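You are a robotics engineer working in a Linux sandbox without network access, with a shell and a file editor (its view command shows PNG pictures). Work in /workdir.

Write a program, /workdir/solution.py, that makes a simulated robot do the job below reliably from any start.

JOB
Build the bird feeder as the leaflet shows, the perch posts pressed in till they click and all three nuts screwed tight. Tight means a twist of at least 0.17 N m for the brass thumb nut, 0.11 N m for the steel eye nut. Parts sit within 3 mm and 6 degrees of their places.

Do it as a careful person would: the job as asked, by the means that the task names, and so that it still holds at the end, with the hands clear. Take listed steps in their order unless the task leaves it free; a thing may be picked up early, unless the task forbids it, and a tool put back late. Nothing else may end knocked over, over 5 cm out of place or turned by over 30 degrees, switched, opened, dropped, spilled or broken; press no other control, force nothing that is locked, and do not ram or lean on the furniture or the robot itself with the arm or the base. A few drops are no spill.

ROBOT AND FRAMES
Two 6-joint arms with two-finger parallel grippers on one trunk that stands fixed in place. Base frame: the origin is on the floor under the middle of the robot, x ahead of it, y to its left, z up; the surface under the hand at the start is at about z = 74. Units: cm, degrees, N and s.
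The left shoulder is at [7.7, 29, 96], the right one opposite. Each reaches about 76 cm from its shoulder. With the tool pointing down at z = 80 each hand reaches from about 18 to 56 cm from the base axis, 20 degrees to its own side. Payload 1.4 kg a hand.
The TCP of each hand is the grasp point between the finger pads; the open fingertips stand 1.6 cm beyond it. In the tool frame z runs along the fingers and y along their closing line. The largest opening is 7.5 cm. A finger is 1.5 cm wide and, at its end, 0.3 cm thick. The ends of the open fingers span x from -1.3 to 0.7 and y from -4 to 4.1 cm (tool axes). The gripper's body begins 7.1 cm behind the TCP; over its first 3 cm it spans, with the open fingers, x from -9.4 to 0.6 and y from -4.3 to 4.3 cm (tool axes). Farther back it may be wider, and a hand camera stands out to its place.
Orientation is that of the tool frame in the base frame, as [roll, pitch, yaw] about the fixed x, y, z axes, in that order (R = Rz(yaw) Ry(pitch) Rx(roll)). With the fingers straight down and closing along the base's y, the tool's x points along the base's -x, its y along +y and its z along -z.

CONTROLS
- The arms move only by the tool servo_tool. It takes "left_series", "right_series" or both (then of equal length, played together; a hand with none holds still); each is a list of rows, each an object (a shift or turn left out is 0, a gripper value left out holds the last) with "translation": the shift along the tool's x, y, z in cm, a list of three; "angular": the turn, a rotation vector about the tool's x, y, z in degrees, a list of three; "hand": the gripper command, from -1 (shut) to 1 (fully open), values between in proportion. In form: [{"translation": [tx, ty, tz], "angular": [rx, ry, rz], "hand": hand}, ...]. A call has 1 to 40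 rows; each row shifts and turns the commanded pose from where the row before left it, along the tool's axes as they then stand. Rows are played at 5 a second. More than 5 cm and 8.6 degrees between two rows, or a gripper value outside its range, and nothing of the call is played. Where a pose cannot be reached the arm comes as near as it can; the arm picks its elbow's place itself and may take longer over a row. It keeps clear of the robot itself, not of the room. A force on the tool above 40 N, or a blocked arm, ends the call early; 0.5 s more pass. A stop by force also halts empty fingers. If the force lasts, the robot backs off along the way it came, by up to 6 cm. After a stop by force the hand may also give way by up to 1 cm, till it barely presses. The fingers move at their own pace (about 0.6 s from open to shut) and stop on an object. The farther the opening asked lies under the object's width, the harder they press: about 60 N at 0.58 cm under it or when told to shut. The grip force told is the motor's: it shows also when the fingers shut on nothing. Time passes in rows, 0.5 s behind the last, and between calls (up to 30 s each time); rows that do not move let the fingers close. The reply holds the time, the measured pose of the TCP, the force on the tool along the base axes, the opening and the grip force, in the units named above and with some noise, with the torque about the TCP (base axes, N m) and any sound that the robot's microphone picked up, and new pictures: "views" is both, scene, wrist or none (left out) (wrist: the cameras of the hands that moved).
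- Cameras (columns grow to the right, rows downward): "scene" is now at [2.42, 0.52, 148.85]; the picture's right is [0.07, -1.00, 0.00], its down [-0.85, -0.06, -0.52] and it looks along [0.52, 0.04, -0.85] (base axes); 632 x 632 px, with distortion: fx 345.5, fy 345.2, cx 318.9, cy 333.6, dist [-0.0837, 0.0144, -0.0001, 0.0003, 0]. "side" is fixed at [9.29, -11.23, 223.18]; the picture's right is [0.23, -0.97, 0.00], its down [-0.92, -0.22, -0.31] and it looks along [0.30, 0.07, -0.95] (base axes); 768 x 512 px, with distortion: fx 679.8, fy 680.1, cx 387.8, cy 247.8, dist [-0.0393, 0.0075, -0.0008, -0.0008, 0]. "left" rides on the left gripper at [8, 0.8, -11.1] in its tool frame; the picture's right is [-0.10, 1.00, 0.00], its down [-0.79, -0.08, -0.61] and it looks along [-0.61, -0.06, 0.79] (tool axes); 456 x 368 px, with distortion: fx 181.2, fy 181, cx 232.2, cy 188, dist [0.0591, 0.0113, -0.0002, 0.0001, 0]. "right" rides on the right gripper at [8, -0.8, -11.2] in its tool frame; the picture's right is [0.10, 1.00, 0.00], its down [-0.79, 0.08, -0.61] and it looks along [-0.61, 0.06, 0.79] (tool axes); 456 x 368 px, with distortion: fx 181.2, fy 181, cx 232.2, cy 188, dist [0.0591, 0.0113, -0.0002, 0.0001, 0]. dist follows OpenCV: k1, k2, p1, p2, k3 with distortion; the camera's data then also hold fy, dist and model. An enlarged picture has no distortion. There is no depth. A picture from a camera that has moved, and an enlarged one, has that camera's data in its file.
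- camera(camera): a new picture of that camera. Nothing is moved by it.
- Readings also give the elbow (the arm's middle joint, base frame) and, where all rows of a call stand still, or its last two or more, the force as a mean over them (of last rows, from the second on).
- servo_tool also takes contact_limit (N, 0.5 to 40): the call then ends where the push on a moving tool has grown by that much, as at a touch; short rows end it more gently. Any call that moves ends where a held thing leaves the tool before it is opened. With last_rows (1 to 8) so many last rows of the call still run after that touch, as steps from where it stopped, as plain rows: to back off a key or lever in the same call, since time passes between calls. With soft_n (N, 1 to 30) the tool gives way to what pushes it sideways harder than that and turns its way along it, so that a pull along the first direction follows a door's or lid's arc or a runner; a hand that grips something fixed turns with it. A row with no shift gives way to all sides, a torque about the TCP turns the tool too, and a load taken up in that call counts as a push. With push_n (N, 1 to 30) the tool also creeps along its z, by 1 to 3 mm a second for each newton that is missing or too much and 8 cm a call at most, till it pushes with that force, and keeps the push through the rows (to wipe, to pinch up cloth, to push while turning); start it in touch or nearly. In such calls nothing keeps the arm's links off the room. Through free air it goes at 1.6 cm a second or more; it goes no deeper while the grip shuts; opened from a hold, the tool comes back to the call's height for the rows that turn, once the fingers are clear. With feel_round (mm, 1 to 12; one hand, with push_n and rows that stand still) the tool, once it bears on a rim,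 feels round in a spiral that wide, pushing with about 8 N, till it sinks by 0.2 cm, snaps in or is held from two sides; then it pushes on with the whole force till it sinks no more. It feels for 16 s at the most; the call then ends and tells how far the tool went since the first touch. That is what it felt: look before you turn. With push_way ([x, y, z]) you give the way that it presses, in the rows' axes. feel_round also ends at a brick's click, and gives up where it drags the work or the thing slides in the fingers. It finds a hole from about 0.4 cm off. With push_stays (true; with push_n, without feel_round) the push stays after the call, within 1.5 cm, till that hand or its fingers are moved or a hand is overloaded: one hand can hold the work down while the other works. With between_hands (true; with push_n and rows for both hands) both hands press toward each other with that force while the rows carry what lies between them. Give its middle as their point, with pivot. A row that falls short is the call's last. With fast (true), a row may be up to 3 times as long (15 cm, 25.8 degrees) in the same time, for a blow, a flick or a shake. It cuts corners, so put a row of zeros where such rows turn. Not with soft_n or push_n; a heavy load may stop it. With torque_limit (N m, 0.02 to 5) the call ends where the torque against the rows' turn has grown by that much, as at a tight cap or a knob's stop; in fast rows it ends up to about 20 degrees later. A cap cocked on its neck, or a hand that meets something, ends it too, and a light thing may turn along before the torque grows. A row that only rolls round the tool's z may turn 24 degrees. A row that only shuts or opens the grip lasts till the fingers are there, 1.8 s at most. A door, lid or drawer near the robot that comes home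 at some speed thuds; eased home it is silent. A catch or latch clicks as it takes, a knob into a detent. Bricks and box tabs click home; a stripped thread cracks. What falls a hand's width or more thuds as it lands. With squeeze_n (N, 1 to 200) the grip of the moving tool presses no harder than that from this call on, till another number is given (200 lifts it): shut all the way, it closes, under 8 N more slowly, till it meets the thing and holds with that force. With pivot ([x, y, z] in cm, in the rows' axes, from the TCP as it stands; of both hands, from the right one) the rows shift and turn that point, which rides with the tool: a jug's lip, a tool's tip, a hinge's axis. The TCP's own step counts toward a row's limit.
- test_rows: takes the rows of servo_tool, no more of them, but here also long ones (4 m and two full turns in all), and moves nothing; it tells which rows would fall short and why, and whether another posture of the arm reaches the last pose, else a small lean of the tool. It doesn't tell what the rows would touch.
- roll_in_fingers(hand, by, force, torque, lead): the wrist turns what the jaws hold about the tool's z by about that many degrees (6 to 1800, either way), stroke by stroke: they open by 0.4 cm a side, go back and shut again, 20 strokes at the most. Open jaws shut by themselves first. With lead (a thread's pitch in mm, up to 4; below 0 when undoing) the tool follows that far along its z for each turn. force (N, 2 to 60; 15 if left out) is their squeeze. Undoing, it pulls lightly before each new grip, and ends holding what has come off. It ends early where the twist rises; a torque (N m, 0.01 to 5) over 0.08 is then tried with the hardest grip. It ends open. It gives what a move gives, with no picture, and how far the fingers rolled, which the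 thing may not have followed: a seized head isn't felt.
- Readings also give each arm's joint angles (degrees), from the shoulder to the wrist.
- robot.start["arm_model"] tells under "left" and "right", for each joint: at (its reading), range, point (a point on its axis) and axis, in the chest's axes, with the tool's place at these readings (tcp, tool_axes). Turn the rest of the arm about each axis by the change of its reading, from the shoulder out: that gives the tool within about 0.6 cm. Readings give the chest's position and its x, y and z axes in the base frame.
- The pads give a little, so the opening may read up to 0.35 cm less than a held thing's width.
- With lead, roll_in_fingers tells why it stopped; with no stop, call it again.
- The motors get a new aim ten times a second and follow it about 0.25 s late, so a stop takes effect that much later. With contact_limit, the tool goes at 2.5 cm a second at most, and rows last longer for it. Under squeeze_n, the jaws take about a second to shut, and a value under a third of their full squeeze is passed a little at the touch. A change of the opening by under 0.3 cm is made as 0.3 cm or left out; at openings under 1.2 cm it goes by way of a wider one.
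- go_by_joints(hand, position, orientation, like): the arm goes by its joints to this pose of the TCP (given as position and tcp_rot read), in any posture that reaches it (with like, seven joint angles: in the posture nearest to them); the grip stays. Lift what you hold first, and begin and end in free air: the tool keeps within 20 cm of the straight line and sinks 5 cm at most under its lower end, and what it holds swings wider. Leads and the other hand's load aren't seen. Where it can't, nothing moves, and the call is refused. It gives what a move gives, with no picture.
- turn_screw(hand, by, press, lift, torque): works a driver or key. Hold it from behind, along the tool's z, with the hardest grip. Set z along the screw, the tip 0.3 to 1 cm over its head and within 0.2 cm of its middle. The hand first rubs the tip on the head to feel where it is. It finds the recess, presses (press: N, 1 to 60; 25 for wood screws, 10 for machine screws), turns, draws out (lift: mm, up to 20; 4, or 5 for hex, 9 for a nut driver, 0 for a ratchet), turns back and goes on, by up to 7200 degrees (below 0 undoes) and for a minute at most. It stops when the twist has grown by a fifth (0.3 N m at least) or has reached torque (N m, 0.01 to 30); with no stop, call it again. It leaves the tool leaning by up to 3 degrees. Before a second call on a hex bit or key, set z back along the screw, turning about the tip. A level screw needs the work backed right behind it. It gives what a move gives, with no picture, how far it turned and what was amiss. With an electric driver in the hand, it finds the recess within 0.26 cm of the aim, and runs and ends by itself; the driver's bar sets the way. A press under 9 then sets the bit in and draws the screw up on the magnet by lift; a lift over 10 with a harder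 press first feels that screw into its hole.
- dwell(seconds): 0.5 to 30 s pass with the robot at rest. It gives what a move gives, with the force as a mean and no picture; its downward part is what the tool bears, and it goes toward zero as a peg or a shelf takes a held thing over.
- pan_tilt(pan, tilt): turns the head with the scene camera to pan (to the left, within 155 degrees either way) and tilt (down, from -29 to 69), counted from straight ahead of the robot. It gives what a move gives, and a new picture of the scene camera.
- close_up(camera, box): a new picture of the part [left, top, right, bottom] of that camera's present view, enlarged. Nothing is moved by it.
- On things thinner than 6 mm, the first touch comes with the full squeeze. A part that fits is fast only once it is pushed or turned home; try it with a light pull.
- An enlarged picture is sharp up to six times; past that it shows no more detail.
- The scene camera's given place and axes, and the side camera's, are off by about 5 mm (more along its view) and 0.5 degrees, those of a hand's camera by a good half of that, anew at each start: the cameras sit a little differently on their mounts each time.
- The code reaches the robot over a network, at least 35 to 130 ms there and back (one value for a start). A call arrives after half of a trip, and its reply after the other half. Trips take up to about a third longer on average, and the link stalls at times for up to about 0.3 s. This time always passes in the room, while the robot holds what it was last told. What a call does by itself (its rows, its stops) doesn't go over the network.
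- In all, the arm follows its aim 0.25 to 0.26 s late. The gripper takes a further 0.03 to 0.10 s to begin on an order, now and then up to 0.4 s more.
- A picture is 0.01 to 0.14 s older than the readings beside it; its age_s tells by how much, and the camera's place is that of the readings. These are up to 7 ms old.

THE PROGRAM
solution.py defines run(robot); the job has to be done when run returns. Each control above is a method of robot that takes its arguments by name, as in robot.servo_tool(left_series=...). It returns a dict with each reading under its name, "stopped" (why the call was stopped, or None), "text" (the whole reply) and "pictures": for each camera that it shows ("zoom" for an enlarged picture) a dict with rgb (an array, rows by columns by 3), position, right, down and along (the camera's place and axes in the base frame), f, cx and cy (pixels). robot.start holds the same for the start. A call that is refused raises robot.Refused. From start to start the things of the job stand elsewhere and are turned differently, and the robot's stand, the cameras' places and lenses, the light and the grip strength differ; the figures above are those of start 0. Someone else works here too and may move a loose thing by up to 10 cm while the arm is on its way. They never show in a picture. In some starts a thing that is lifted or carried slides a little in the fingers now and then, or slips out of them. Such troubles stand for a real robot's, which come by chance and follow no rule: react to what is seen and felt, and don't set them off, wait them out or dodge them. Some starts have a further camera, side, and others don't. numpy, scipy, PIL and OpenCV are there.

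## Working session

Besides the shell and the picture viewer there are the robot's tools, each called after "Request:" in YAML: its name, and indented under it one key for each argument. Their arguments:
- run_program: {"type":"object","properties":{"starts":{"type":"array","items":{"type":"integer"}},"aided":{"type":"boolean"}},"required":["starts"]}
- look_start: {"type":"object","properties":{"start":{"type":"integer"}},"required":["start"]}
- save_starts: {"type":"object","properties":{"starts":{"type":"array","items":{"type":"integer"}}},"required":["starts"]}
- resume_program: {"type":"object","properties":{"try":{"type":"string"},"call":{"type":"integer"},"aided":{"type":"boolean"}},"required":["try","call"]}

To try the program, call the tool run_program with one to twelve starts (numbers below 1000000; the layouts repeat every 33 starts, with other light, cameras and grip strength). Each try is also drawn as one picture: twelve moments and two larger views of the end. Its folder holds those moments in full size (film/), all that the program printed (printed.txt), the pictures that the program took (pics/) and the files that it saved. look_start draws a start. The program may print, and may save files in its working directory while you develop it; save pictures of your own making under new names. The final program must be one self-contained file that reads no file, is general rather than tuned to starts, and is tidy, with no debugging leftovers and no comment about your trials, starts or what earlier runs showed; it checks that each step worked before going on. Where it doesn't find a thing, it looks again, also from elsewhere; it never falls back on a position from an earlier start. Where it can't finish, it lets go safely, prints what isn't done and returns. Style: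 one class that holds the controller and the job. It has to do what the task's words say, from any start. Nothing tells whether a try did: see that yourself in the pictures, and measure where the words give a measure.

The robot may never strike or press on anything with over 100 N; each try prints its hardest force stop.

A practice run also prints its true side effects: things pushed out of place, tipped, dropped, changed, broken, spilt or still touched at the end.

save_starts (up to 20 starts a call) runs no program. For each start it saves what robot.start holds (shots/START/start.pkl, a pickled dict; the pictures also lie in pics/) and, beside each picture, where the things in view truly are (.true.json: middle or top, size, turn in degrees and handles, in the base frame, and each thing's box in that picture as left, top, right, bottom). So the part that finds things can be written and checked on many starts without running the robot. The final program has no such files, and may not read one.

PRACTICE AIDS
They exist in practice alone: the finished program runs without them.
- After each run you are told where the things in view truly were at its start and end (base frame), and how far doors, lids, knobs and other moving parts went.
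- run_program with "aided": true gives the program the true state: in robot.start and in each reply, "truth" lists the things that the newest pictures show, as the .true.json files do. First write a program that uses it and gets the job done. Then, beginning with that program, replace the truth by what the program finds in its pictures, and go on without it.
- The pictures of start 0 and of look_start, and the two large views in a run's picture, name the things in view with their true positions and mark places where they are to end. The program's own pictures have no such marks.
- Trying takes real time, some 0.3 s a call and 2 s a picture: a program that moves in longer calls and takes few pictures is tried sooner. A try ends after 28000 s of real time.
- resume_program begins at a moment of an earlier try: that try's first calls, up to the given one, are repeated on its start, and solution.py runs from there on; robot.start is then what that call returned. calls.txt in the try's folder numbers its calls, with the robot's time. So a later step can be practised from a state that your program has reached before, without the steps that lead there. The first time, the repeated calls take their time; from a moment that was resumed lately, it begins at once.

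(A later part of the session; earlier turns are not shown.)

```bash
cd /workdir; cat src/15_gripper.py src/20_fit.py src/27_grips.py
```

```text
# The finger's section, from its tip up: z, the x of its slanted edge, and its thickness.
FINGER = np.array([(1.6, -0.8, 0.29), (0.0, -2.0, 0.58), (-1.05, -2.9, 0.76), (-4.3, -5.8, 2.17), (-6.3, -7.0, 2.7)])
FINGER_FRONT = 0.6
SIGHT = unit([-8, 0, 12])   # from the hand's camera to the fingertips
CARRIAGE = box((-9.4, 0.7), (-6.4, 6.4), (-8.8, -6.1))
FINGER_CORNERS = np.array([(x, y, z) for z, back, thick in FINGER for x in (FINGER_FRONT, back) for y in (0, thick)])
FINGER_SOLIDS = {s: np.array([hull(np.array([(x, s * y, z) for z, back, thick in FINGER[k:k + 3]
                                             for x in (FINGER_FRONT, back) for y in (0, thick)])) for k in (0, 2)])
                 for s in (1, -1)}


def fingers_shape(width=7.5):
    """The outline of the fingers as the hand's camera sees it."""
    edges = []
    for s in (1, -1):
        pad = np.array([(0.5, 0, 1.6), (-0.75, 0, 1.55), (-3.28, 0, -2)]) + [0, s * width / 2, 0]
        back = np.array([(0.6, 0.29, 1.5), (0.57, 0.76, -1.05), (0.53, 2.17, -4.3)]) * [1, s, 1] + [0, s * width / 2, 0]
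        for k in (0, 1):
            edges += line(pad[k], pad[k + 1], (0, -s, 0), (-k, 0.3 * s, 1), 0.15)
            edges += line(back[k], back[k + 1], (1, 0, 0), (-1, 0.3 * s, 0), 0.2)
        edges += line((0.6, s * (width / 2 + 0.06), 1.6), (0.6, s * (width / 2 + 0.22), 1.6), (1, 0, 0), UP, 0.04)
    return make_shape(edges, [box((-9.4, 0.6), (-4.3, 4.3), (-8.7, -7.1))])


def gripper_solids(width):
    """Fingers and their carriage in the tool frame, for what they hide."""
    reach = max(4.4, width / 2 + 2.7)
    return np.concatenate([moved_solids(shift(0, s * width / 2, 0), FINGER_SOLIDS[s]) for s in (1, -1)]
                          + [[hull(box((-9.4, 0.7), (-reach, reach), (-8.8, -6.1)))]])


def finger_balls():
    """Both shut fingers as balls (x, y, z, radius) in the tool frame."""
    balls = []
    for z in (1.45, 0.9, 0.3, -0.4, -1.2, -2.1, -3.1, -4.2, -5.3):
        back, thick = (np.interp(-z, -FINGER[:, 0], FINGER[:, k]) for k in (1, 2))
        r = thick / 2
        for x in np.linspace(FINGER_FRONT - r, back + r, 3 + (z < 0) + (z < -1)):
            balls += [(x, s * r, z, r) for s in (1, -1)]
    return np.array(balls)


FINGER_BALLS = finger_balls()
CARRIAGE_BALLS = np.array([(x, y, -7.4, 1.2) for x in np.linspace(-8.3, -0.5, 6) for y in np.linspace(-3.2, 3.2, 6)])
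MOTOR_BALLS = {hand: np.array([(-4.4, 0, z, 3.0) for z in (-10.5, -12.5, -14.5)] + [(-7.5, y, -10.0, 1.3) for y in (-0.7, 0.7)]
                              + [(x, s * 0.065 * (x + 4.4), -12.3, 0.55) for x in np.arange(-1, 8, 0.9)]
                              + [(8.65, s * 0.85, -11.9, 1.55)]) for hand, s in SIDE.items()}


def carried(T, balls, sideways=None):
    """Where some balls are at each of many poses, perhaps shifted along the poses' y."""
    P = balls[:, :3] @ T[:, :3, :3].transpose(0, 2, 1) + T[:, None, :3, 3]
    return P if sideways is None else P + sideways[..., None] * T[:, None, :3, 1]


ARM_BALLS = {2: np.array([(0, 0, 0, 5.0)] + [(-6, 0, z, 4.2) for z in (5, 10, 15, 20)]),
             3: np.array([(0, 0, 0, 4.6), (-3.5, 0, 3, 3.8), (-5.5, 0, 7.4, 3.8), (-2, 0, 7.4, 3.8), (0.5, 0, 7.4, 3.4)]),
             1: np.array([(0, 0, 20, 4.6)])}


def arm_pieces(s):
    """An arm as it looks from outside: convex pieces, each with the link that carries it."""
    beams = [(1, 0, 3, 3.6, 0, 24), (1, 0, 3.5, 4.4, 21, 29.5), (2, -4.7, 4.7, 4, -3, 5), (2, -6, 2.8, 3.3, 3, 21),
             (2, -6, 2.8, 3.8, 19, 27), (3, -5.5, 3.5, 3, 3, 10.5), (3, 0, 3, 3, -2, 10), (6, -4.4, 3.1, 3.1, -17, -8.5)]
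    pieces = [(link, extrude(circle(1, corners=8) * [a, b] * 1.12 + [x, 0], low, high)) for link, x, a, b, low, high in beams]
    return pieces + [(6, box((-2, 8), (-0.45, 0.45), (-12.75, -11.85)) @ [[1, 0.065 * s, 0], [0, 1, 0], [0, 0, 1]] + [0, 0.29 * s, 0]),
                     (6, box((7.5, 9.8), (-1.1, 1.1), (-13.1, -10.8)) + [0, 0.85 * s, 0])]


ARM_PIECES = {hand: [(link, corners, hull(corners)) for link, corners in arm_pieces(s)] for hand, s in SIDE.items()}
PLATE = box((-20, 16.2), (-45, 45), (79.5, 86.2))    # the arms' mounting plate
PLATE_SOLID = np.array([hull(PLATE)])

ROBOT_BOXES = [PLATE + [0.6, 0, 0], box((-20, 6), (-9, 9), (86, 160))] + [box((0, 12), (24 * s, 36 * s), (86, 101)) for s in (1, -1)]
ROBOT_BOXES += [box((-50, 120), (68 * s, 90 * s), (0, 200)) for s in (1, -1)]    # the arms stay over the table
ARM_BOXES = [(1, box((-5, 5), (-5.5, 5.5), (-5, 32))), (2, box((-10.5, 4), (-5, 5), (-5, 29))),
             (3, box((-9.5, 4.5), (-4.5, 4.5), (-4.5, 11.5))), (6, box((-9.5, 10.3), (-6.5, 6.5), (-15, 1.6)))]
SWEEP = np.array([0.8, 0.8, 0.6, 0.4, 0.3, 0.2])   # cm that a degree of each joint moves the hand, at most


def gaps(P, radii, obstacles):
    """For each row of ball centres, the least gap (up to 3 cm) to the table and to some obstacles."""
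    least = np.minimum((P[..., 2] - radii).min(1) - TABLE, 3)
    low, high = (P - radii[:, None]).min(1) - 3, (P + radii[:, None]).max(1) + 3
    for a, b, planes in obstacles:
        rows = np.flatnonzero((low < b).all(1) & (high > a).all(1))
        if len(rows):
            near = np.maximum(a - P[rows], P[rows] - b).max(2) - radii
            i, j = np.nonzero(near < least[rows, None])
            depth = (P[rows[i], j] @ planes[:, :3].T + planes[:, 3]).max(1) - radii[j]
            np.minimum.at(least, rows[i], np.maximum(depth, near[i, j]))
    return least


def gaps_between(outlines, other, ways=np.zeros((1, 2))):
    """The gaps in plan between convex outlines and another one; the outlines may be swept along some ways."""
    D = circle(1, corners=360).T
    return ((other @ D).min(0) - (outlines @ D).max(-2) - np.maximum(ways @ D, 0)).max(-1)


def branch(node):
    while node:
        yield node[0]
        node = node[1]


def shortened(path, is_free, rng):
    """Cuts corners off a path wherever the cut is free."""
    for _ in range(14):
        if len(path) > 2:
            i, j = sorted(rng.choice(len(path) - 1, 2, replace=False))
            a, b = (path[k] + (path[k + 1] - path[k]) * rng.random() for k in (i, j))
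            if is_free(a, b):
                path = path[:i + 1] + [a, b] + path[j + 1:]
    for i in range(len(path) - 2, 0, -1):
        if is_free(path[i - 1], path[i + 1]):
            del path[i]
    return path

# ---------------------------------------------------------------- fitting shapes to pictures
# Poses here are those of a thing in the camera's frame; pictures are free of distortion.

NOTHING = np.zeros((0, 14, 4))
CONTRAST = dict(glass=0.06, drab=0.08)    # the step in tone that makes half an edge, for materials with faint ones


def camera_pose(picture):
    u, _, v = np.linalg.svd(np.c_[picture['right'], picture['down'], picture['along']])
    return frame(u @ v, picture['position'])


def pixels(picture, P):
    ray = P[..., :2] / np.maximum(P[..., 2:], 0.5)
    if 'dist' in picture:
        r2 = np.minimum((ray ** 2).sum(-1, keepdims=True), 4)
        ray = ray * (1 + picture['dist'][0] * r2 + picture['dist'][1] * r2 ** 2)
    return ray * picture['f'] + [picture['cx'], picture['cy']]


def hidden(P, solids):
    """Which points have a solid between them and the origin."""
    if not len(solids) or not len(P):
        return np.zeros(len(P), bool)
    S = solids.astype(np.float32)
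    rate = (P.astype(np.float32) @ S[..., :3].reshape(-1, 3).T).reshape(len(P), *S.shape[:2])
    rate[np.abs(rate) < 1e-6] = 1e-6
    t = -S[..., 3] / rate
    enter, leave = np.where(rate < 0, t, -np.inf).max(2), np.where(rate > 0, t, np.inf).min(2)
    return ((enter < leave) & (enter < 1) & (leave > 0)).any(1)


def visible_edges(picture, shape, T, others):
    """Edge points in sight, their normals in the picture, which are on the outline, and their rows."""
    E = shape['edges']
    sight = unit(E[:, :3] - inv(T)[:3, 3])
    across = unit(np.cross(E[:, 3:6], sight))
    P = E[:, :3] + across * E[:, 12:]
    facing = -np.einsum('nfk,nk->nf', E[:, 6:12].reshape(-1, 2, 3), sight)
    round_body = E[:, 12] != 0
    C = apply(T, P)
    uv = pixels(picture, C)
    size = np.array(picture['rgb'].shape[1::-1])
    i = np.flatnonzero((round_body | (facing.max(1) > 0.08)) & (C[:, 2] > 2) & (uv > 3).all(1) & (uv < size - 4).all(1)
                       & (np.abs((E[:, 3:6] * sight).sum(1)) < 0.97))
    i = i[~hidden(C[i], np.concatenate([moved_solids(T, shape['solids'], -shape['shrink']), others]))]
    outward = across[i] * np.sign(E[i, 12:] + ((E[i, 6:9] + E[i, 9:12]) * across[i]).sum(1, keepdims=True))
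    along = unit(pixels(picture, apply(T, P[i] + 0.01 * E[i, 3:6])) - uv[i])
    normals = along[:, ::-1] * [-1, 1]
    normals *= np.where((normals * (pixels(picture, apply(T, P[i] + 0.01 * outward)) - uv[i])).sum(1) < 0, -1, 1)[:, None]
    return P[i], normals, (round_body | (facing.min(1) < 0))[i], i


def pixel_rates(picture, T, P):
    """How the points' pixels move with the six-vector of the pose."""
    C = apply(T, P)
    A = np.zeros((len(P), 2, 3))
    A[:, 0, 0] = A[:, 1, 1] = picture['f'] / C[:, 2]
    A[:, :, 2] = -picture['f'] * C[:, :2] / C[:, 2:] ** 2
    A = A @ T[:3, :3]
    return np.concatenate([A, np.cross(P[:, None], A)], 2)


def tones(picture):
    """Log brightness, red against blue, and green against both."""
    if 'tones' not in picture:
        g = np.log(cv2.GaussianBlur(picture['rgb'].astype(np.float32), (0, 0), 0.7) + 25)
        picture['tones'] = np.dstack([g.mean(2), 1.5 * (g[..., 0] - g[..., 2]), 2 * g[..., 1] - g[..., 0] - g[..., 2]])
    return picture['tones']


def edge_maps(picture, level):
    """Edge strength (0 to 1) for eight directions, in a picture made `level` times smaller."""
    if level not in picture:
        small = cv2.resize(tones(picture), None, fx=1 / level, fy=1 / level, interpolation=cv2.INTER_AREA)
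        gx, gy = cv2.Sobel(small, cv2.CV_32F, 1, 0) / 4, cv2.Sobel(small, cv2.CV_32F, 0, 1) / 4
        a, b = (gx * gx - gy * gy).sum(2), 2 * (gx * gy).sum(2)
        power = [np.maximum(a * float(np.cos(t)) + b * float(np.sin(t)), 0) for t in np.arange(8) * np.pi / 4]
        picture[level] = np.array([cv2.GaussianBlur(e / (e + 0.02), (0, 0), 0.8) for e in power])
    return picture[level]


def rough_poses(picture, shape, T, cov, others, rng):
    """The few best poses within the covariance, by an annealed random search."""
    P, normals = visible_edges(picture, shape, T, others)[:2]
    if len(P) < 8:
        return [T]
    some = rng.permutation(len(P))[:160]
    P, normals = P[some], normals[some]
    J = pixel_rates(picture, T, P)
    H = np.einsum('nai,naj->ij', J, J) / len(P)
    doubt = np.sqrt(np.trace(H @ cov))
    if doubt < 2:
        return [T]
    uv = pixels(picture, apply(T, P))
    way = np.round(np.arctan2(normals[:, 1], normals[:, 0]) * 8 / np.pi).astype(int) % 8
    prior, best, scatter = np.linalg.inv(cov), np.zeros((1, 6)), 1.5 * cov
    for level in [n for n in (8, 4, 2) if n < max(doubt / 3, 2.1)]:
        maps = edge_maps(picture, level)
        for narrow in (1.0, 0.6):
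            tried = np.repeat(best, 900 // len(best), 0)
            tried = np.vstack([best, tried + rng.multivariate_normal(np.zeros(6), scatter, len(tried), check_valid='ignore')])
            at = ((uv.ravel() + tried @ J.reshape(-1, 6).T).reshape(len(tried), -1, 2) + 0.5) / level
            at = np.clip(at, 0, np.array(maps.shape[:0:-1]) - 1).astype(np.int32)
            score = maps[way, at[..., 1], at[..., 0]].mean(1) - 0.004 * ((tried @ prior) * tried).sum(1)
            best = tried[np.argsort(-score)[:30]]
            scatter = np.linalg.inv(prior + H / (level * narrow) ** 2)
    distinct = []
    for d in best:
        if all((d - e) @ H @ (d - e) > 16 for e in distinct):
            distinct.append(d)
    return [T @ step(d) for d in distinct[:3]] + [T]


def sample(image, uv):
    uv = uv.astype(np.float32)
    return cv2.remap(image, uv[..., 0], uv[..., 1], cv2.INTER_LINEAR, borderMode=cv2.BORDER_REPLICATE)


def edge_peaks(picture, uv, normals, reach, contrast=0.11):
    """Offsets and strengths (0 to 1) of the edges that cross each normal."""
    across = normals[:, None] * np.arange(-reach - 2, reach + 3)[:, None]
    along = normals[:, ::-1] * [-1, 1]
    strip = sum(sample(tones(picture), (uv + along * k)[:, None] + across) for k in (-1.5, 0, 1.5)) / 3
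    g = np.linalg.norm(strip[:, 2:] - strip[:, :-2], axis=2)
    a, b, c = g[:, :-2], g[:, 1:-1], g[:, 2:]
    peak = (b >= a) & (b > c)
    offsets = np.arange(-reach, reach + 1) + np.where(peak, 0.5 * (a - c) / np.minimum(a - 2 * b + c, -1e-6), 0)
    return offsets, np.where(peak, b * b / (b * b + contrast ** 2), 0)


def refine_pose(picture, shape, T, expected, cov, others, widths=(4, 2, 1)):
    """Draws the edges onto the picture's.  Gives the pose, how well it fits, and what the picture
    alone says about it (information matrix and vector)."""
    prior = np.linalg.inv(cov)
    for width in widths:
        P, normals, outline, _ = visible_edges(picture, shape, T, others)
        if len(P) < 8:
            return dict(pose=T, score=0.0, count=len(P))
        C = apply(T, P)
        J = np.einsum('na,nai->ni', normals, pixel_rates(picture, T, P))
        fuzz = max(1.0, 0.02 * picture['f'] / np.median(C[:, 2]))
        width = max(width, fuzz)
        offsets, strength = edge_peaks(picture, pixels(picture, C), normals, int(3 * width + 1), CONTRAST.get(shape['colour'], 0.11))
        d, off = np.zeros(6), delta(expected, T)
        for _ in range(6):
            w = strength * np.exp(-0.5 * ((offsets - (J @ d)[:, None]) / width) ** 2)
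            total = w.sum(1)
            aim = (w * offsets).sum(1) / (total + 1e-9)
            weight = min(1, 40 / len(P)) / (0.6 * width) ** 2 * total / (total + 0.25)
            H, b = (J.T * weight) @ J, J.T @ (weight * aim)
            d = np.linalg.solve(H + prior, b - prior @ off)
        T = T @ step(d)
    off = delta(expected, T)
    return dict(pose=T, score=w.max(1).mean(), count=len(P), info=H, pull=b - H @ d, odd=off @ prior @ off,
                inside=(pixels(picture, C) - (2 + 4 * fuzz) * normals)[outline | ~outline.any()])


def fit_pose(picture, shape, T, cov, others, rng):
    fits = [refine_pose(picture, shape, start, T, cov, others) for start in rough_poses(picture, shape, T, cov, others, rng)]
    return max(fits, key=lambda f: f['score'] - 0.002 * f.get('odd', 0))



# ---------------------------------------------------------------- grips and places

def along(offsets, z, width, penalty):
    return [((u * s, 0, z), 1, width, penalty * u) for u in offsets for s in ((1, -1) if u else (1,))]


# Where each kind may be pinched: point, closing axis, width, and how much worse that is than the best.
GRIPS = dict(pan=along((0, 2, 3.5, 4.7), 1.45, 3.96, 0.1) + [((u, 0, 1.3), 0, 0.15, 1.6) for u in (5.63, -5.63)]
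             + [((0, v, 1.3), 1, 0.15, 2.0) for v in (1.91, -1.91)],
             wedge=along((0, 2, 3.5, 4.7), 1.35, 3.94, 0.12),
             post=[((0, 0, z), 0, 1.59, 0) for z in (1.75, 2.1)] + [((0, 0, 2.03), 2, 4.05, 0.6)],
             rail=along((0, 2.5, 5), 0.6, 1.8, 0.15), cup=[((0, 0, 2.35), 0, 4.82, 0)],
             roof=along((0, 2, 4.5), 5.15, 2.4, 0.5), bar=along((0, 2.5, 4.5), 0.5, 1.98, 0.15),
             end=[((0, 0, 11.3), 0, 1.79, 0)] + [((0, y, 10), 0, 1.79, 0.2) for y in (2.6, -2.6)],
             pane=along((0, 2.5, 4.5), 6.8, 0.3, 0.12), thumb=[((0, 0, 0.95), 0, 2.46, 0)],
             eye=[((0, 0, 3.2), 1, 0.66, 0), ((0, 0, 2.69), 0, 3.22, 0.3), ((0, 0, 0.6), 0, 2.0, 0.5), ((0, 0, 2.15), 2, 4.3, 1.5)],
             holder=along((0, 2, 4), 0.8, 3.4, 0.1), rack=[((u, 0, 1.3), 0, 0.86, 0) for u in (12.03, -12.03)],
             floor=[((0, v, 1.35), 1, 2.48, 0) for v in (8.26, -8.26)] + [((u, 0, 1.35), 0, 1.05, 0) for u in (14.48, -14.48)])
HOLLOW = dict(floor=0.97, rack=0.6)    # how high the bottoms of their recesses are
# For turning a nut: the fingers' opening, the height of their pinch, and the twist (N m) to end with.
WRENCH = dict(thumb=(3.3, 1.1, 0.26), eye=(4.3, 2.8, 0.19))
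PITCH = 0.1

# Points of the pads (x, z) that may take the pinch, the best first, and what each costs.
PAD = np.array([(-0.1, 0.2), (-0.1, 0.5), (-0.1, 0.8), (0.2, 0.8), (-0.5, 0.8), (-0.1, 1.05), (0.2, 1.05), (-0.45, 1.05),
                (-0.1, 1.25), (0.25, 1.25), (-0.45, 1.25), (0.35, 1.38)])
PAD_COST = 0.8 * PAD[:, 1] + 0.5 * np.abs(PAD[:, 0] + 0.1) + 3 * np.maximum(PAD[:, 1] - 1.1, 0)


def fitting(poses, keep_above, rises, x=0.0, y=0.0):
    return Fitting(poses, keep_above, rises, np.unique([(x, y, 0), (-x, -y, 0)], axis=0))


# For each kind, in the leaflet's order: its places on the floor, the height on the part that fingers must stay above there,
# the heights above the place at which it meets a hole, rod or groove, and its points that meet them.
Fitting = collections.namedtuple('Fitting', 'poses keep_above rises feet')
PLACES = dict(wedge=fitting([shift(0, 0, 0.97)], 0.8, [0.73], 5.7),
              pan=fitting([shift(0, v, 0.97) for v in (4.9, -4.9)], 0.8, [0.73], 5.7),
              post=fitting([shift(u, v, 0.97) for u in (10, -10) for v in (8.2, -8.2)], 0.78, [0.73]),
              rail=fitting([shift(0, v, 3.74) for v in (8.2, -8.2)], 0, [1.28], 10),
              cup=fitting([shift(u, 0, 0.97) for u in (11.8, -11.8)], 0.8, [0.73]),
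              end=fitting([turn(2, a) @ shift(-7.4, 0, 0.97) for a in (0, 180)], 1.4, [15.93, 0.73], 0, 4.4),
              pane=fitting([shift(0, v, 3.97) for v in (3.39, -3.39)], 1.4, [8.0], 6.9),
              roof=fitting([shift(0, 0, 9.77)], 4.45, [3.43], 7.4), bar=fitting([shift(0, 0, 15.27)], 0, [1.63], 7.4),
              thumb=fitting([shift(u, 0, 16.06) for u in (7.4, -7.4)], 0.3, [0.84]), eye=fitting([shift(0, 0, 16.06)], 0, [0.8]))


def alike(name):
    """The turns that leave a thing looking the same."""
    return turn(2, np.arange(0, 360, 15 if kind(name) in ROUND else SHAPES[kind(name)]['headings']))


def grasps(name, planes):
    """Tool poses in a part's frame, each as deep as some planes (normal, height) under the fingers allow;
    with their widths and costs."""
    found = []
    for point, axis, width, cost in GRIPS[kind(name)]:
        y, z = np.eye(3)[axis], -np.eye(3)[2 if axis < 2 else 0]
        sides = turn(0, [0, 180]) if axis == 2 else alike(name) if kind(name) in ROUND else turn(2, [0, 180])
        G = (shift(*point) @ sides @ frame(np.c_[np.cross(y, z), y, z], np.zeros(3)))[:, None] @ turn(1, np.arange(0, 360, 5))
        G = G.reshape(-1, 1, 4, 4) @ np.array([shift(-x, 0, -z) for x, z in PAD])
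        fine = np.ones(G.shape[:2], bool)
        for normal, height in planes:
            lowest = (carried(G.reshape(-1, 4, 4), FINGER_CORNERS * [1, 0, 1]) @ normal).min(1).reshape(fine.shape)
            fine &= (lowest > height + 0.13) & (G[..., :3, 2] @ normal < -0.4) & (np.abs(G[..., :3, 1] @ normal) < 0.13)
        costs = np.where(fine, cost + PAD_COST, np.inf)
        found += [(g[c.argmin()], width, c.min()) for g, c in zip(G, costs) if c.min() < np.inf]
    return [np.array(column) for column in zip(*found)] or [np.zeros((0, 4, 4)), np.zeros(0), np.zeros(0)]


def slanted(T, widths, pinch_height, skews, tips):
    """Tool poses turned about the vertical and tipped sideways against their grasps, which a light part
    follows as the fingers shut; with the openings that they need and their costs."""
    skew, tip = (a.ravel() for a in np.meshgrid(skews, tips))
    facing = turn(2, heading(T[:, :3, 1].T) - 90)
    facing[:, :3, 3] = carried(T, np.array([[0, 0, 1.0]]))[:, 0]
    S = facing[:, None] @ turn(2, skew) @ turn(0, tip) @ (inv(facing) @ T)[:, None]
    a, b = np.abs(skew) * DEG, np.abs(tip) * DEG
    openings = np.minimum(widths[:, None] / np.cos(a) / np.cos(b) + 2.0 * np.tan(a) + 1.1, 7.5)
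    lowest = (S[..., 2, :3] @ (FINGER_CORNERS * [1, 0, 1]).T).min(-1) + S[..., 2, 3]
    rise = np.maximum(TABLE + 0.12 - lowest + np.abs(S[..., 2, 1]) * (openings / 2 + 0.3), 0) * (b > 0)
    S[..., 2, 3] += rise
    catches = (b == 0) | (lowest + rise < pinch_height - 0.15)
    return S, openings, np.where(catches, 3.5 * a + 8 * b + (a + b > 0), np.inf)


def run_lengths(fine):
    """For each entry along the last axis, how many entries in a row are true from it backward, round the end."""
    return np.cumprod([np.roll(fine, k, -1) for k in range(fine.shape[-1])], 0).sum(0)


def ground_under(T, height=TABLE):
    """A level plane of the room as (normal, height) in the frame of a thing at T."""
    return T[2, :3], height - T[2, 3]
```

```bash
cd /workdir; cat src/30_class.py src/37_watch.py
```

```text
PARK = np.array([-120.0, 0, 125, 50, 90, 0])
AREA = box((16, 92), (-58, 58), (TABLE, TABLE + 8))
THINGS = ['floor', 'leaflet', 'roof', 'end 1', 'rack', 'end 2', 'pane 1', 'pane 2', 'holder', 'rail 1', 'rail 2', 'wedge',
          'cup 1', 'cup 2', 'post 1', 'post 2', 'post 3', 'post 4', 'thumb 1', 'thumb 2', 'pan 1', 'pan 2', 'bar', 'eye']
SQUEEZE = dict(cup=15, pan=30, post=50, thumb=40, eye=40)
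MATES = dict(rail='post', end='rod', pane='end', roof='rod', bar='rod', thumb='rod', eye='bar')
FASTENED = ('post',) + NUTS
STANDS = dict(end='rack', pane='rack', post='holder')
SLOTS = dict(end=[turn(2, a) @ shift(-10.6, 0, 0.6) for a in (0, 180)], pane=[shift(0, y, 0.6) for y in (2.8, -2.8)],
             post=[shift(x, 0, 0.6) for x in (-6.3, -2.1, 2.1, 6.3)])


class Trouble(Exception):
    """A step did not work."""


class FeederBuilder:
    """The controller of the two arms and the job."""

    def __init__(self, robot):
        self.robot = robot
        self.rng = np.random.default_rng(0)
        self.reply = robot.start
        self.lens = dict(robot.start['pictures'])
        self.reading = {h: self.tool_reading(h) for h in SIDE}
        self.command = dict(self.reading)
        self.angles = {h: joint_angles(h, self.reading[h]) for h in SIDE}
        self.width = {h: self.reply[h + '_width'] for h in SIDE}
        self.mount = {h: inv(self.reading[h]) @ camera_pose(self.lens[h]) for h in SIDE}
        self.value, self.parent, self.index, self.cov = {}, {}, {}, np.zeros((0, 0))
        self.things, self.table_tone, self.table = [], {}, None
        self.seat, self.fast, self.home = {}, set(), {}    # fitted parts, fastened ones, stands' own places
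        self.pinch, self.adrift, self.mirages, self.clicks, self.setbacks = {}, set(), [], 0, 0
        self.start_filter()

    def note(self, *words):
        """A hook for progress reports."""

    # ------------------------------------------------------------ the filter
    # Each entry is a pose relative to its parent (a thing, a hand or the room), except the joints'
    # errors.  A hand's true pose is base * arm(readings + errors) * local, where `local` takes up
    # what the arm's model leaves unexplained near the present posture.

    def start_filter(self):
        self.enter('scene', camera_pose(self.lens['scene']), spread((0.5, 0.5, 0.9), 0.5))
        for h, s in SIDE.items():
            at_shoulder = adjoint(shift(6, 30 * s, 96))
            self.enter(h + ' base', np.eye(4), at_shoulder @ spread(1.5, 0.7) @ at_shoulder.T)
            self.enter(h + ' joints', np.array([0, 0, -1.0, 0, 0, 0, 0, 0, 0.3, 0.6, 0.9, 0]),
                       np.diag([0.7, 0.8, 1.2, 3.5, 2.5, 2.5, 0.01, 0.06, 0.2, 0.4, 0.8, 0.5]) ** 2)
            self.enter(h + ' local', np.eye(4), spread(0.1, 0.15))
            self.enter(h + ' eye', self.mount[h], spread(0.35, 0.3), h)
            now = self.angles[h]
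            self.angles[h] = joint_angles(h, shift(35, 20 * s, 88) @ turn(1, 180))
            tool = self.pose(h)
            self.update(self.rates(h, None)[:3], delta(tool, links(h, self.angles[h])[-1])[:3], 0.7 ** 2 * np.eye(3))
            self.angles[h] = now

    def enter(self, name, value, cov, parent=None):
        """Sets an entry anew, with no tie to the others."""
        if name not in self.index:
            self.index[name] = slice(len(self.cov), len(self.cov) + len(cov))
            self.cov = np.pad(self.cov, (0, len(cov)))
        i = self.index[name]
        self.cov[i, :] = self.cov[:, i] = 0
        self.cov[i, i] = cov
        self.value[name], self.parent[name] = value, parent

    def attach(self, name, parent):
        """From now on a thing moves with this parent."""
        change = np.eye(len(self.cov))
        change[self.index[name]] = self.rates(name, parent)
        self.cov = change @ self.cov @ change.T
        self.value[name], self.parent[name] = inv(self.pose(parent)) @ self.pose(name), parent

    def loosen(self, name, cov):
        self.cov[self.index[name], self.index[name]] += cov

    def joint_errors(self, hand, q):
        errors = self.value[hand + ' joints']
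        return errors[:6] + errors[6:] * joint_loads(hand, links(hand, q))

    def pose(self, name):
        """The true pose of a thing, camera or hand in the room."""
        if name is None:
            return np.eye(4)
        if name in SIDE:
            return self.true_tool(name, self.angles[name])
        return self.pose(self.parent[name]) @ self.value[name]

    def true_tool(self, hand, q):
        return self.value[hand + ' base'] @ links(hand, q + self.joint_errors(hand, q))[-1] @ self.value[hand + ' local']

    def angles_for(self, hand, T):
        """The joint readings at which the tool truly is at T (one pose, or many with the present sag)."""
        q = joint_angles(hand, inv(self.value[hand + ' base']) @ T @ inv(self.value[hand + ' local']))
        rough = q - self.joint_errors(hand, self.angles[hand])
        return q - self.joint_errors(hand, rough) if q.ndim == 1 else rough

    def twists(self, name):
        A = np.zeros((6, len(self.cov)))
        while name is not None and name not in SIDE:
            A[:, self.index[name]] = adjoint(self.pose(name))
            name = self.parent[name]
        if name is not None:
            q, base = self.angles[name], adjoint(self.value[name + ' base'])
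            J = base @ joint_twists(name, links(name, q + self.joint_errors(name, q)))
            A[:, self.index[name + ' base']] = base
            A[:, self.index[name + ' joints']] = np.c_[J, J * joint_loads(name, links(name, q))]
            A[:, self.index[name + ' local']] = adjoint(self.pose(name))
        return A

    def rates(self, name, seen_from):
        """How a thing's pose relative to another changes with the filter's entries."""
        return adjoint(inv(self.pose(name))) @ (self.twists(name) - self.twists(seen_from))

    def doubt(self, name, seen_from):
        A = self.rates(name, seen_from)
        return A @ self.cov @ A.T

    def update(self, A, miss, noise, rounds=1, relinearise=None):
        before, change = dict(self.value), np.zeros(len(self.cov))
        for k in range(rounds):
            if k:
                A, miss = relinearise()
            gain = np.linalg.solve(A @ self.cov @ A.T + noise, A @ self.cov).T
            change = gain @ (miss + A @ change)
            for name, i in self.index.items():
                self.value[name] = before[name] + change[i] if before[name].ndim == 1 else before[name] @ step(change[i])
        keep = np.eye(len(self.cov)) - gain @ A
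        self.cov = keep @ self.cov @ keep.T + gain @ noise @ gain.T

    def measure(self, name, seen_from, T, noise):
        """Tells the filter that a thing's pose relative to another is T."""
        def linearise():
            return self.rates(name, seen_from), delta(inv(self.pose(seen_from)) @ self.pose(name), T)
        A, miss = linearise()
        self.update(A, miss, noise, 3 if np.linalg.norm(miss[3:]) > DEG else 1, linearise)

    def tool_reading(self, hand):
        R = Rotation.from_euler('xyz', self.reply[hand + '_tcp_rot'], degrees=True).as_matrix()
        return frame(R, self.reply[hand + '_position'])

    def arm_is_at(self, hand, reading):
        """Takes in a new reading; the farther the arm went, the less its local error still holds."""
        q = joint_angles(hand, reading)
        if np.isnan(q).any():
            q = np.delete(self.reply[hand + '_joint angles'], 2)
        went = np.linalg.norm(q - self.angles[hand])
        self.reading[hand], self.angles[hand] = reading, q
        if went > 0.3:
            name, keep = hand + ' local', np.exp(-0.01 - went / 120 - (went / 60) ** 2)
            i = self.index[name]
            self.cov[i, :] *= keep
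            self.cov[:, i] *= keep
            self.loosen(name, (1 - keep ** 2) * spread(0.1, 0.15))
            self.value[name] = step(keep * delta(np.eye(4), self.value[name]))

    # ------------------------------------------------------------ looking

    def eye(self, camera):
        return camera if camera == 'scene' else camera + ' eye'

    def shape(self, name):
        return fingers_shape(self.width[name]) if name in SIDE else SHAPES[kind(name)]

    def zoom(self, camera, points, margin=1.0):
        """An enlarged picture of some points of the room, or None if they are out of view."""
        lens = self.lens[camera]
        size = np.array(lens['rgb'].shape[1::-1])
        P = apply(inv(self.pose(self.eye(camera))), points)
        P = P[P[:, 2] > 2]
        if not len(P):
            return None
        uv = pixels(lens, P)
        pad = margin * lens['f'] / P[:, 2].min()
        low, high = np.clip(uv.min(0) - pad, 0, size), np.clip(uv.max(0) + pad, 0, size)
        if (high - low).min() < 4:
            return None
        half = np.maximum((high - low) / 2, size / 12)
        middle = np.clip((low + high) / 2, half, size - half)
        corners = [int(round(v)) for v in np.r_[middle - half, middle + half]]
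        picture = self.ask('close_up', camera=camera, box=corners)['pictures']['zoom']
        picture['camera'] = camera
        if camera in SIDE:
            self.arm_is_at(camera, camera_pose(picture) @ inv(self.mount[camera]))
        return picture

    def in_view(self, picture):
        """The things that may show in a picture, with their poses in its camera's frame."""
        view, size = inv(self.pose(self.eye(picture['camera']))), np.array(picture['rgb'].shape[1::-1])
        poses = {n: view @ self.pose(n) for n in self.things}
        corners = {n: pixels(picture, apply(T, self.shape(n)['corners'])) for n, T in poses.items()}
        return {n: poses[n] for n, uv in corners.items() if (uv.max(0) > 0).all() and (uv.min(0) < size).all()}

    def screens(self, picture, *names):
        """The solids, in the camera's frame, that may hide some things in a picture."""
        camera = picture['camera']
        view = inv(self.pose(self.eye(camera)))
        solids = [moved_solids(T, self.shape(n)['solids'], 0.12 * (n in self.seat)) for n, T in self.in_view(picture).items() if n not in names]
        for h in SIDE:
            if h not in names:
                solids.append(moved_solids(view @ self.pose(h), gripper_solids(self.width[h]), 0.1 if h == camera else 0.5))
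            if h != camera:
                solids.append(moved_solids(view, self.arm_solids(h)))
        return np.concatenate(solids + [moved_solids(view, PLATE_SOLID)])

    def arm_solids(self, hand):
        F = self.true_links(hand)
        return np.array([moved_solids(F[link], solid, 0.25) for link, _, solid in ARM_PIECES[hand]])

    def true_links(self, hand):
        q = self.angles[hand]
        return [self.value[hand + ' base'] @ F for F in links(hand, q + self.joint_errors(hand, q))[:-1]] + [self.pose(hand)]

    def fit(self, picture, name, T=None, extra=0.0):
        """Fits a thing near where it is expected, or near the pose T; `extra` widens the search."""
        eye, shape = self.eye(picture['camera']), self.shape(name)
        if T is None:
            T, cov = self.pose(name), self.doubt(name, eye)
        else:
            A = adjoint(inv(T)) @ self.twists(eye)
            cov = A @ self.cov @ A.T
        T = inv(self.pose(eye)) @ T
        found = fit_pose(picture, shape, T, 2 * cov + spread(0.03, 0.1) + extra, self.screens(picture, name), self.rng)
        found['moved'] = np.linalg.norm(apply(found['pose'], shape['middle']) - apply(T, shape['middle']))
        found['colour'] = found['part'] = 0.0
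        if found['score']:
            found['part'] = found['count'] / len(visible_edges(endless(picture), shape, found['pose'], NOTHING)[0])
            inside = sample(tones(picture), found['inside'][None])[0] - self.table_tone[picture['camera']]
            found['colour'] = likeness(inside, shape['colour']).mean() if shape['colour'] else 1.0
        return found

    def edge_on(self, picture, name):
        """Whether a picture shows a pane so narrow that it tells nothing about its place within its own plane."""
        return kind(name) == 'pane' and abs(unit((inv(self.pose(name)) @ self.pose(self.eye(picture['camera'])))[:3, 3] - 4 * UP)[1]) < 0.2

    def accept(self, picture, name, found, flaws=0.0):
        info, pull = found['info'].copy(), found['pull'].copy()
        if kind(name) in ROUND:
            info[5, :] = info[:, 5] = pull[5] = 0
        noise = np.linalg.inv(info + np.linalg.inv(spread(20, 90)))
        flaws += spread((0.5, 0.01, 0.5), (0.03, 5, 0.03)) if self.edge_on(picture, name) else spread(0.01, 0.03)
        self.measure(name, self.eye(picture['camera']), found['pose'] @ step(noise @ pull), noise + flaws)

    # ------------------------------------------------------------ moving

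    def ask(self, tool, **arguments):
        try:
            reply = getattr(self.robot, tool)(**arguments)
        except self.robot.Refused as refusal:
            raise Trouble(f'the robot refused a call: {refusal}') from refusal
        self.clicks += any(said.startswith('heard') and 'snap' in said for said in reply['text'].splitlines())
        return reply

    def call(self, tool, **arguments):
        self.reply = self.ask(tool, **arguments)
        for h in SIDE:
            if h + '_position' in self.reply:
                self.arm_is_at(h, self.tool_reading(h))
                self.width[h] = self.reply[h + '_width']
        return self.reply

    def play(self, ways, opening=None, **options):
        """Plays commanded poses, a list for each hand; gives why it stopped, or None."""
        count = max(len(way) for way in ways.values())
        for first in range(0, count, 40):
            series, lines = {}, {}
            for h, way in ways.items():
                lines[h] = [self.command[h]] + (list(way) + [way[-1]] * count)[first:min(first + 40, count)]
                series[h + '_series'] = rows(lines[h][0], lines[h][1:])
                if opening is not None:
                    series[h + '_series'][0]['hand'] = float(np.clip(opening / 3.75 - 1, -1, 1))
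            reply = self.call('servo_tool', **series, **options)
            trouble = reply['stopped'] or ('out of reach' in reply['text'] and 'out of reach')
            for h, line in lines.items():
                if not trouble:
                    self.command[h] = line[-1]
                elif 'lies on the row' in reply['text']:
                    self.command[h] = nearest_on(line, self.reading[h])
                else:
                    self.command[h] = self.reading[h]
            if trouble:
                self.adrift.update(ways)
                return trouble
            if any(self.has_slipped(h) for h in ways):
                raise Trouble('a part slipped out of the fingers')
        return None

    def held(self, hand):
        return next((n for n in self.things if self.parent[n] == hand), None)

    def carrier(self, name):
        """The hand that a thing moves with, or None."""
        return name if name is None or name in SIDE else self.carrier(self.parent[name])

    def has_slipped(self, hand):
        return self.held(hand) is not None and self.width[hand] < min(0.4 * self.pinch[hand], 0.5)

    def joint_way(self, hand, waypoints, length=4.7, angle=8.2):
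        """Commanded poses through some sets of joint readings, as few as the rows' limits allow."""
        last, q = self.command[hand], joint_angles(hand, self.command[hand])
        q = self.angles[hand] if np.isnan(q).any() else q
        dense = []
        for goal in waypoints:
            dense += list(np.linspace(q, goal, 2 + int(3 * np.abs(goal - q).max()))[1:])
            q = goal
        poses, way = links(hand, np.array(dense))[-1], []
        for T, following in zip(poses[:-1], poses[1:]):
            turned = np.arccos(np.clip((np.sum(last[:3, :3] * following[:3, :3]) - 1) / 2, -1, 1)) / DEG
            if np.linalg.norm(following[:3, 3] - last[:3, 3]) > length or turned > angle:
                way.append(T)
                last = T
        return way + [poses[-1]]

    def commanded(self, hand, T):
        q = self.angles_for(hand, T)
        if np.isnan(q).any():
            raise Trouble(f'the {hand} arm is too short for a pose')
        return links(hand, q)[-1]

    def glide(self, hand, T, length=3.0, angle=6.0, **options):
        """Takes the tool straight to the true pose T."""
        return self.play({hand: straight(self.command[hand], self.commanded(hand, T), length, angle)}, **options)


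    # ------------------------------------------------------------ keeping track of things

    def refit(self, picture, name, keen=False):
        """Brings a thing's pose up to date from a picture.  The head also seeks round about for a loose
        thing that fits badly; with `keen`, any camera does for any thing.  True if it was seen, False if it
        is not there, None if the picture cannot tell."""
        found, slack, widened = self.fit(picture, name), self.slack(name), 0
        roams = (keen or (picture['camera'] == 'scene' and self.parent[name] is None)) and not self.edge_on(picture, name)
        for scale, count, score in ((1, 25, 0.55), (12, 60, 0.65)) if roams else ():
            if found['count'] >= 8 and (found['score'] < 0.72 or (keen and scale == 1)):
                wider = self.fit(picture, name, extra=scale * slack)
                if wider['score'] > max(found['score'] + 0.06, score) and wider['count'] >= count:
                    found, widened = wider, scale
        self.note('fit', name, picture, found)
        if found['count'] < 20 or found['part'] < 0.08:
            return None
        if found['score'] < 0.38:
            return False if found['part'] > 0.4 else None
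        if found['score'] < 0.4 + 0.01 * min(found['odd'], 35) + 0.15 * (kind(name) in ('pane', 'rod')):
            return None
        if name not in SIDE and (widened or found['odd'] > 20):
            self.loosen(name, max(widened, 0.1) * slack)
        if picture['camera'] in SIDE and found['odd'] > 20 and self.parent.get(name) not in SIDE:
            self.loosen(picture['camera'] + ' local', spread(0.1, 0.15))
        self.accept(picture, name, found)
        return True

    def slack(self, name):
        """How far a thing may slide unnoticed: on the table, in the fingers, or in its seat."""
        if name in SIDE or kind(name) == 'rod':
            return np.zeros((6, 6))
        if self.parent[name] in SIDE:
            A = adjoint(inv(self.value[name]) @ shift(0, 0, 0.5))
            return A @ spread((0.4, 0.03, 0.4), (1, 8, 1)) @ A.T
        if self.parent[name]:
            return spread(0.15, 1.5)
        return level_spread(self.pose(name), self.shape(name)['middle'], 0.6, 40 / self.shape(name)['size'].max(), 0.01, 0.05)

    def inspect(self, camera, name, also=(), margin=1.2):
        """Takes a close look at a thing, and at some others beside it."""
        picture = self.zoom(camera, apply(self.pose(name), self.shape(name)['corners']), margin)
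        if picture is None:
            return None
        for other in also:
            self.refit(picture, other)
        return self.refit(picture, name, True)

    def follow(self, name):
        """Keeps track of the floor or the rack from the head, however far it has been shifted."""
        T, shape = self.pose(name), self.shape(name)
        self.loosen(name, level_spread(T, shape['middle'], 0.03, 0.1, 0, 0))
        if self.inspect('scene', name, margin=2.5) is not False:
            return
        picture, fits = self.zoom('scene', apply(T, shape['corners']), 11), []
        for way in box(*[np.arange(-10.5, 11, 3.5)] * 2, (0,)):
            self.value[name] = shift(*way) @ T
            fits.append(self.fit(picture, name, extra=level_spread(T, shape['middle'], 1.8, 8)))
        self.value[name] = T
        found = max(fits, key=lambda f: f['score'] * (f['part'] > 0.2))
        if found['score'] < 0.55:
            raise Trouble(f'the {name} is not to be seen')
        self.loosen(name, level_spread(T, shape['middle'], 10, 20, 0.01, 0.05))
        self.accept(picture, name, found)
        raise Trouble(f'the {name} has been moved')

    def look_around(self, hand):
        """Tells where a hand is from all that its camera sees."""
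        eye = hand + ' eye'
        picture = self.zoom(hand, apply(self.pose(eye), box((-9, 9), (-8, 3), (10,))), 0)
        if hand not in self.table_tone:
            self.learn_table(picture)
        standing = {n: T for n, T in self.in_view(picture).items() if not self.carrier(n)}
        floor, at_hand = inv(self.pose(eye)) @ self.pose('floor'), adjoint(inv(self.pose('floor')) @ self.pose(hand))
        for scale in (2, 10) if standing else ():
            shape = scenery([(inv(floor) @ T, self.shape(n)) for n, T in standing.items()])
            cov = scale * (self.doubt('floor', eye) + at_hand @ spread(0.1, 0.2) @ at_hand.T)
            found = fit_pose(picture, shape, floor, cov, self.screens(picture, *standing), self.rng)
            self.note('around', picture, shape, found, apart(floor, found['pose']))
            if found['score'] > 0.5 and found['count'] > 25:
                self.loosen(hand + ' local', spread(0.1, 0.15) * (found['odd'] > 5))
                self.accept(picture, 'floor', found, at_hand @ spread(0.1, 0.25) @ at_hand.T)
                break
        if 'floor' in standing:
            self.refit(picture, 'floor')

    def learn_fingers(self, hand):
        """Finds how the hand's camera sits, from the open fingers in its picture."""
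        picture = self.zoom(hand, apply(self.pose(hand), box((-3, 1), (-5.5, 5.5), (-3, 1.6))), 0.5)
        return self.refit(picture, hand)
```

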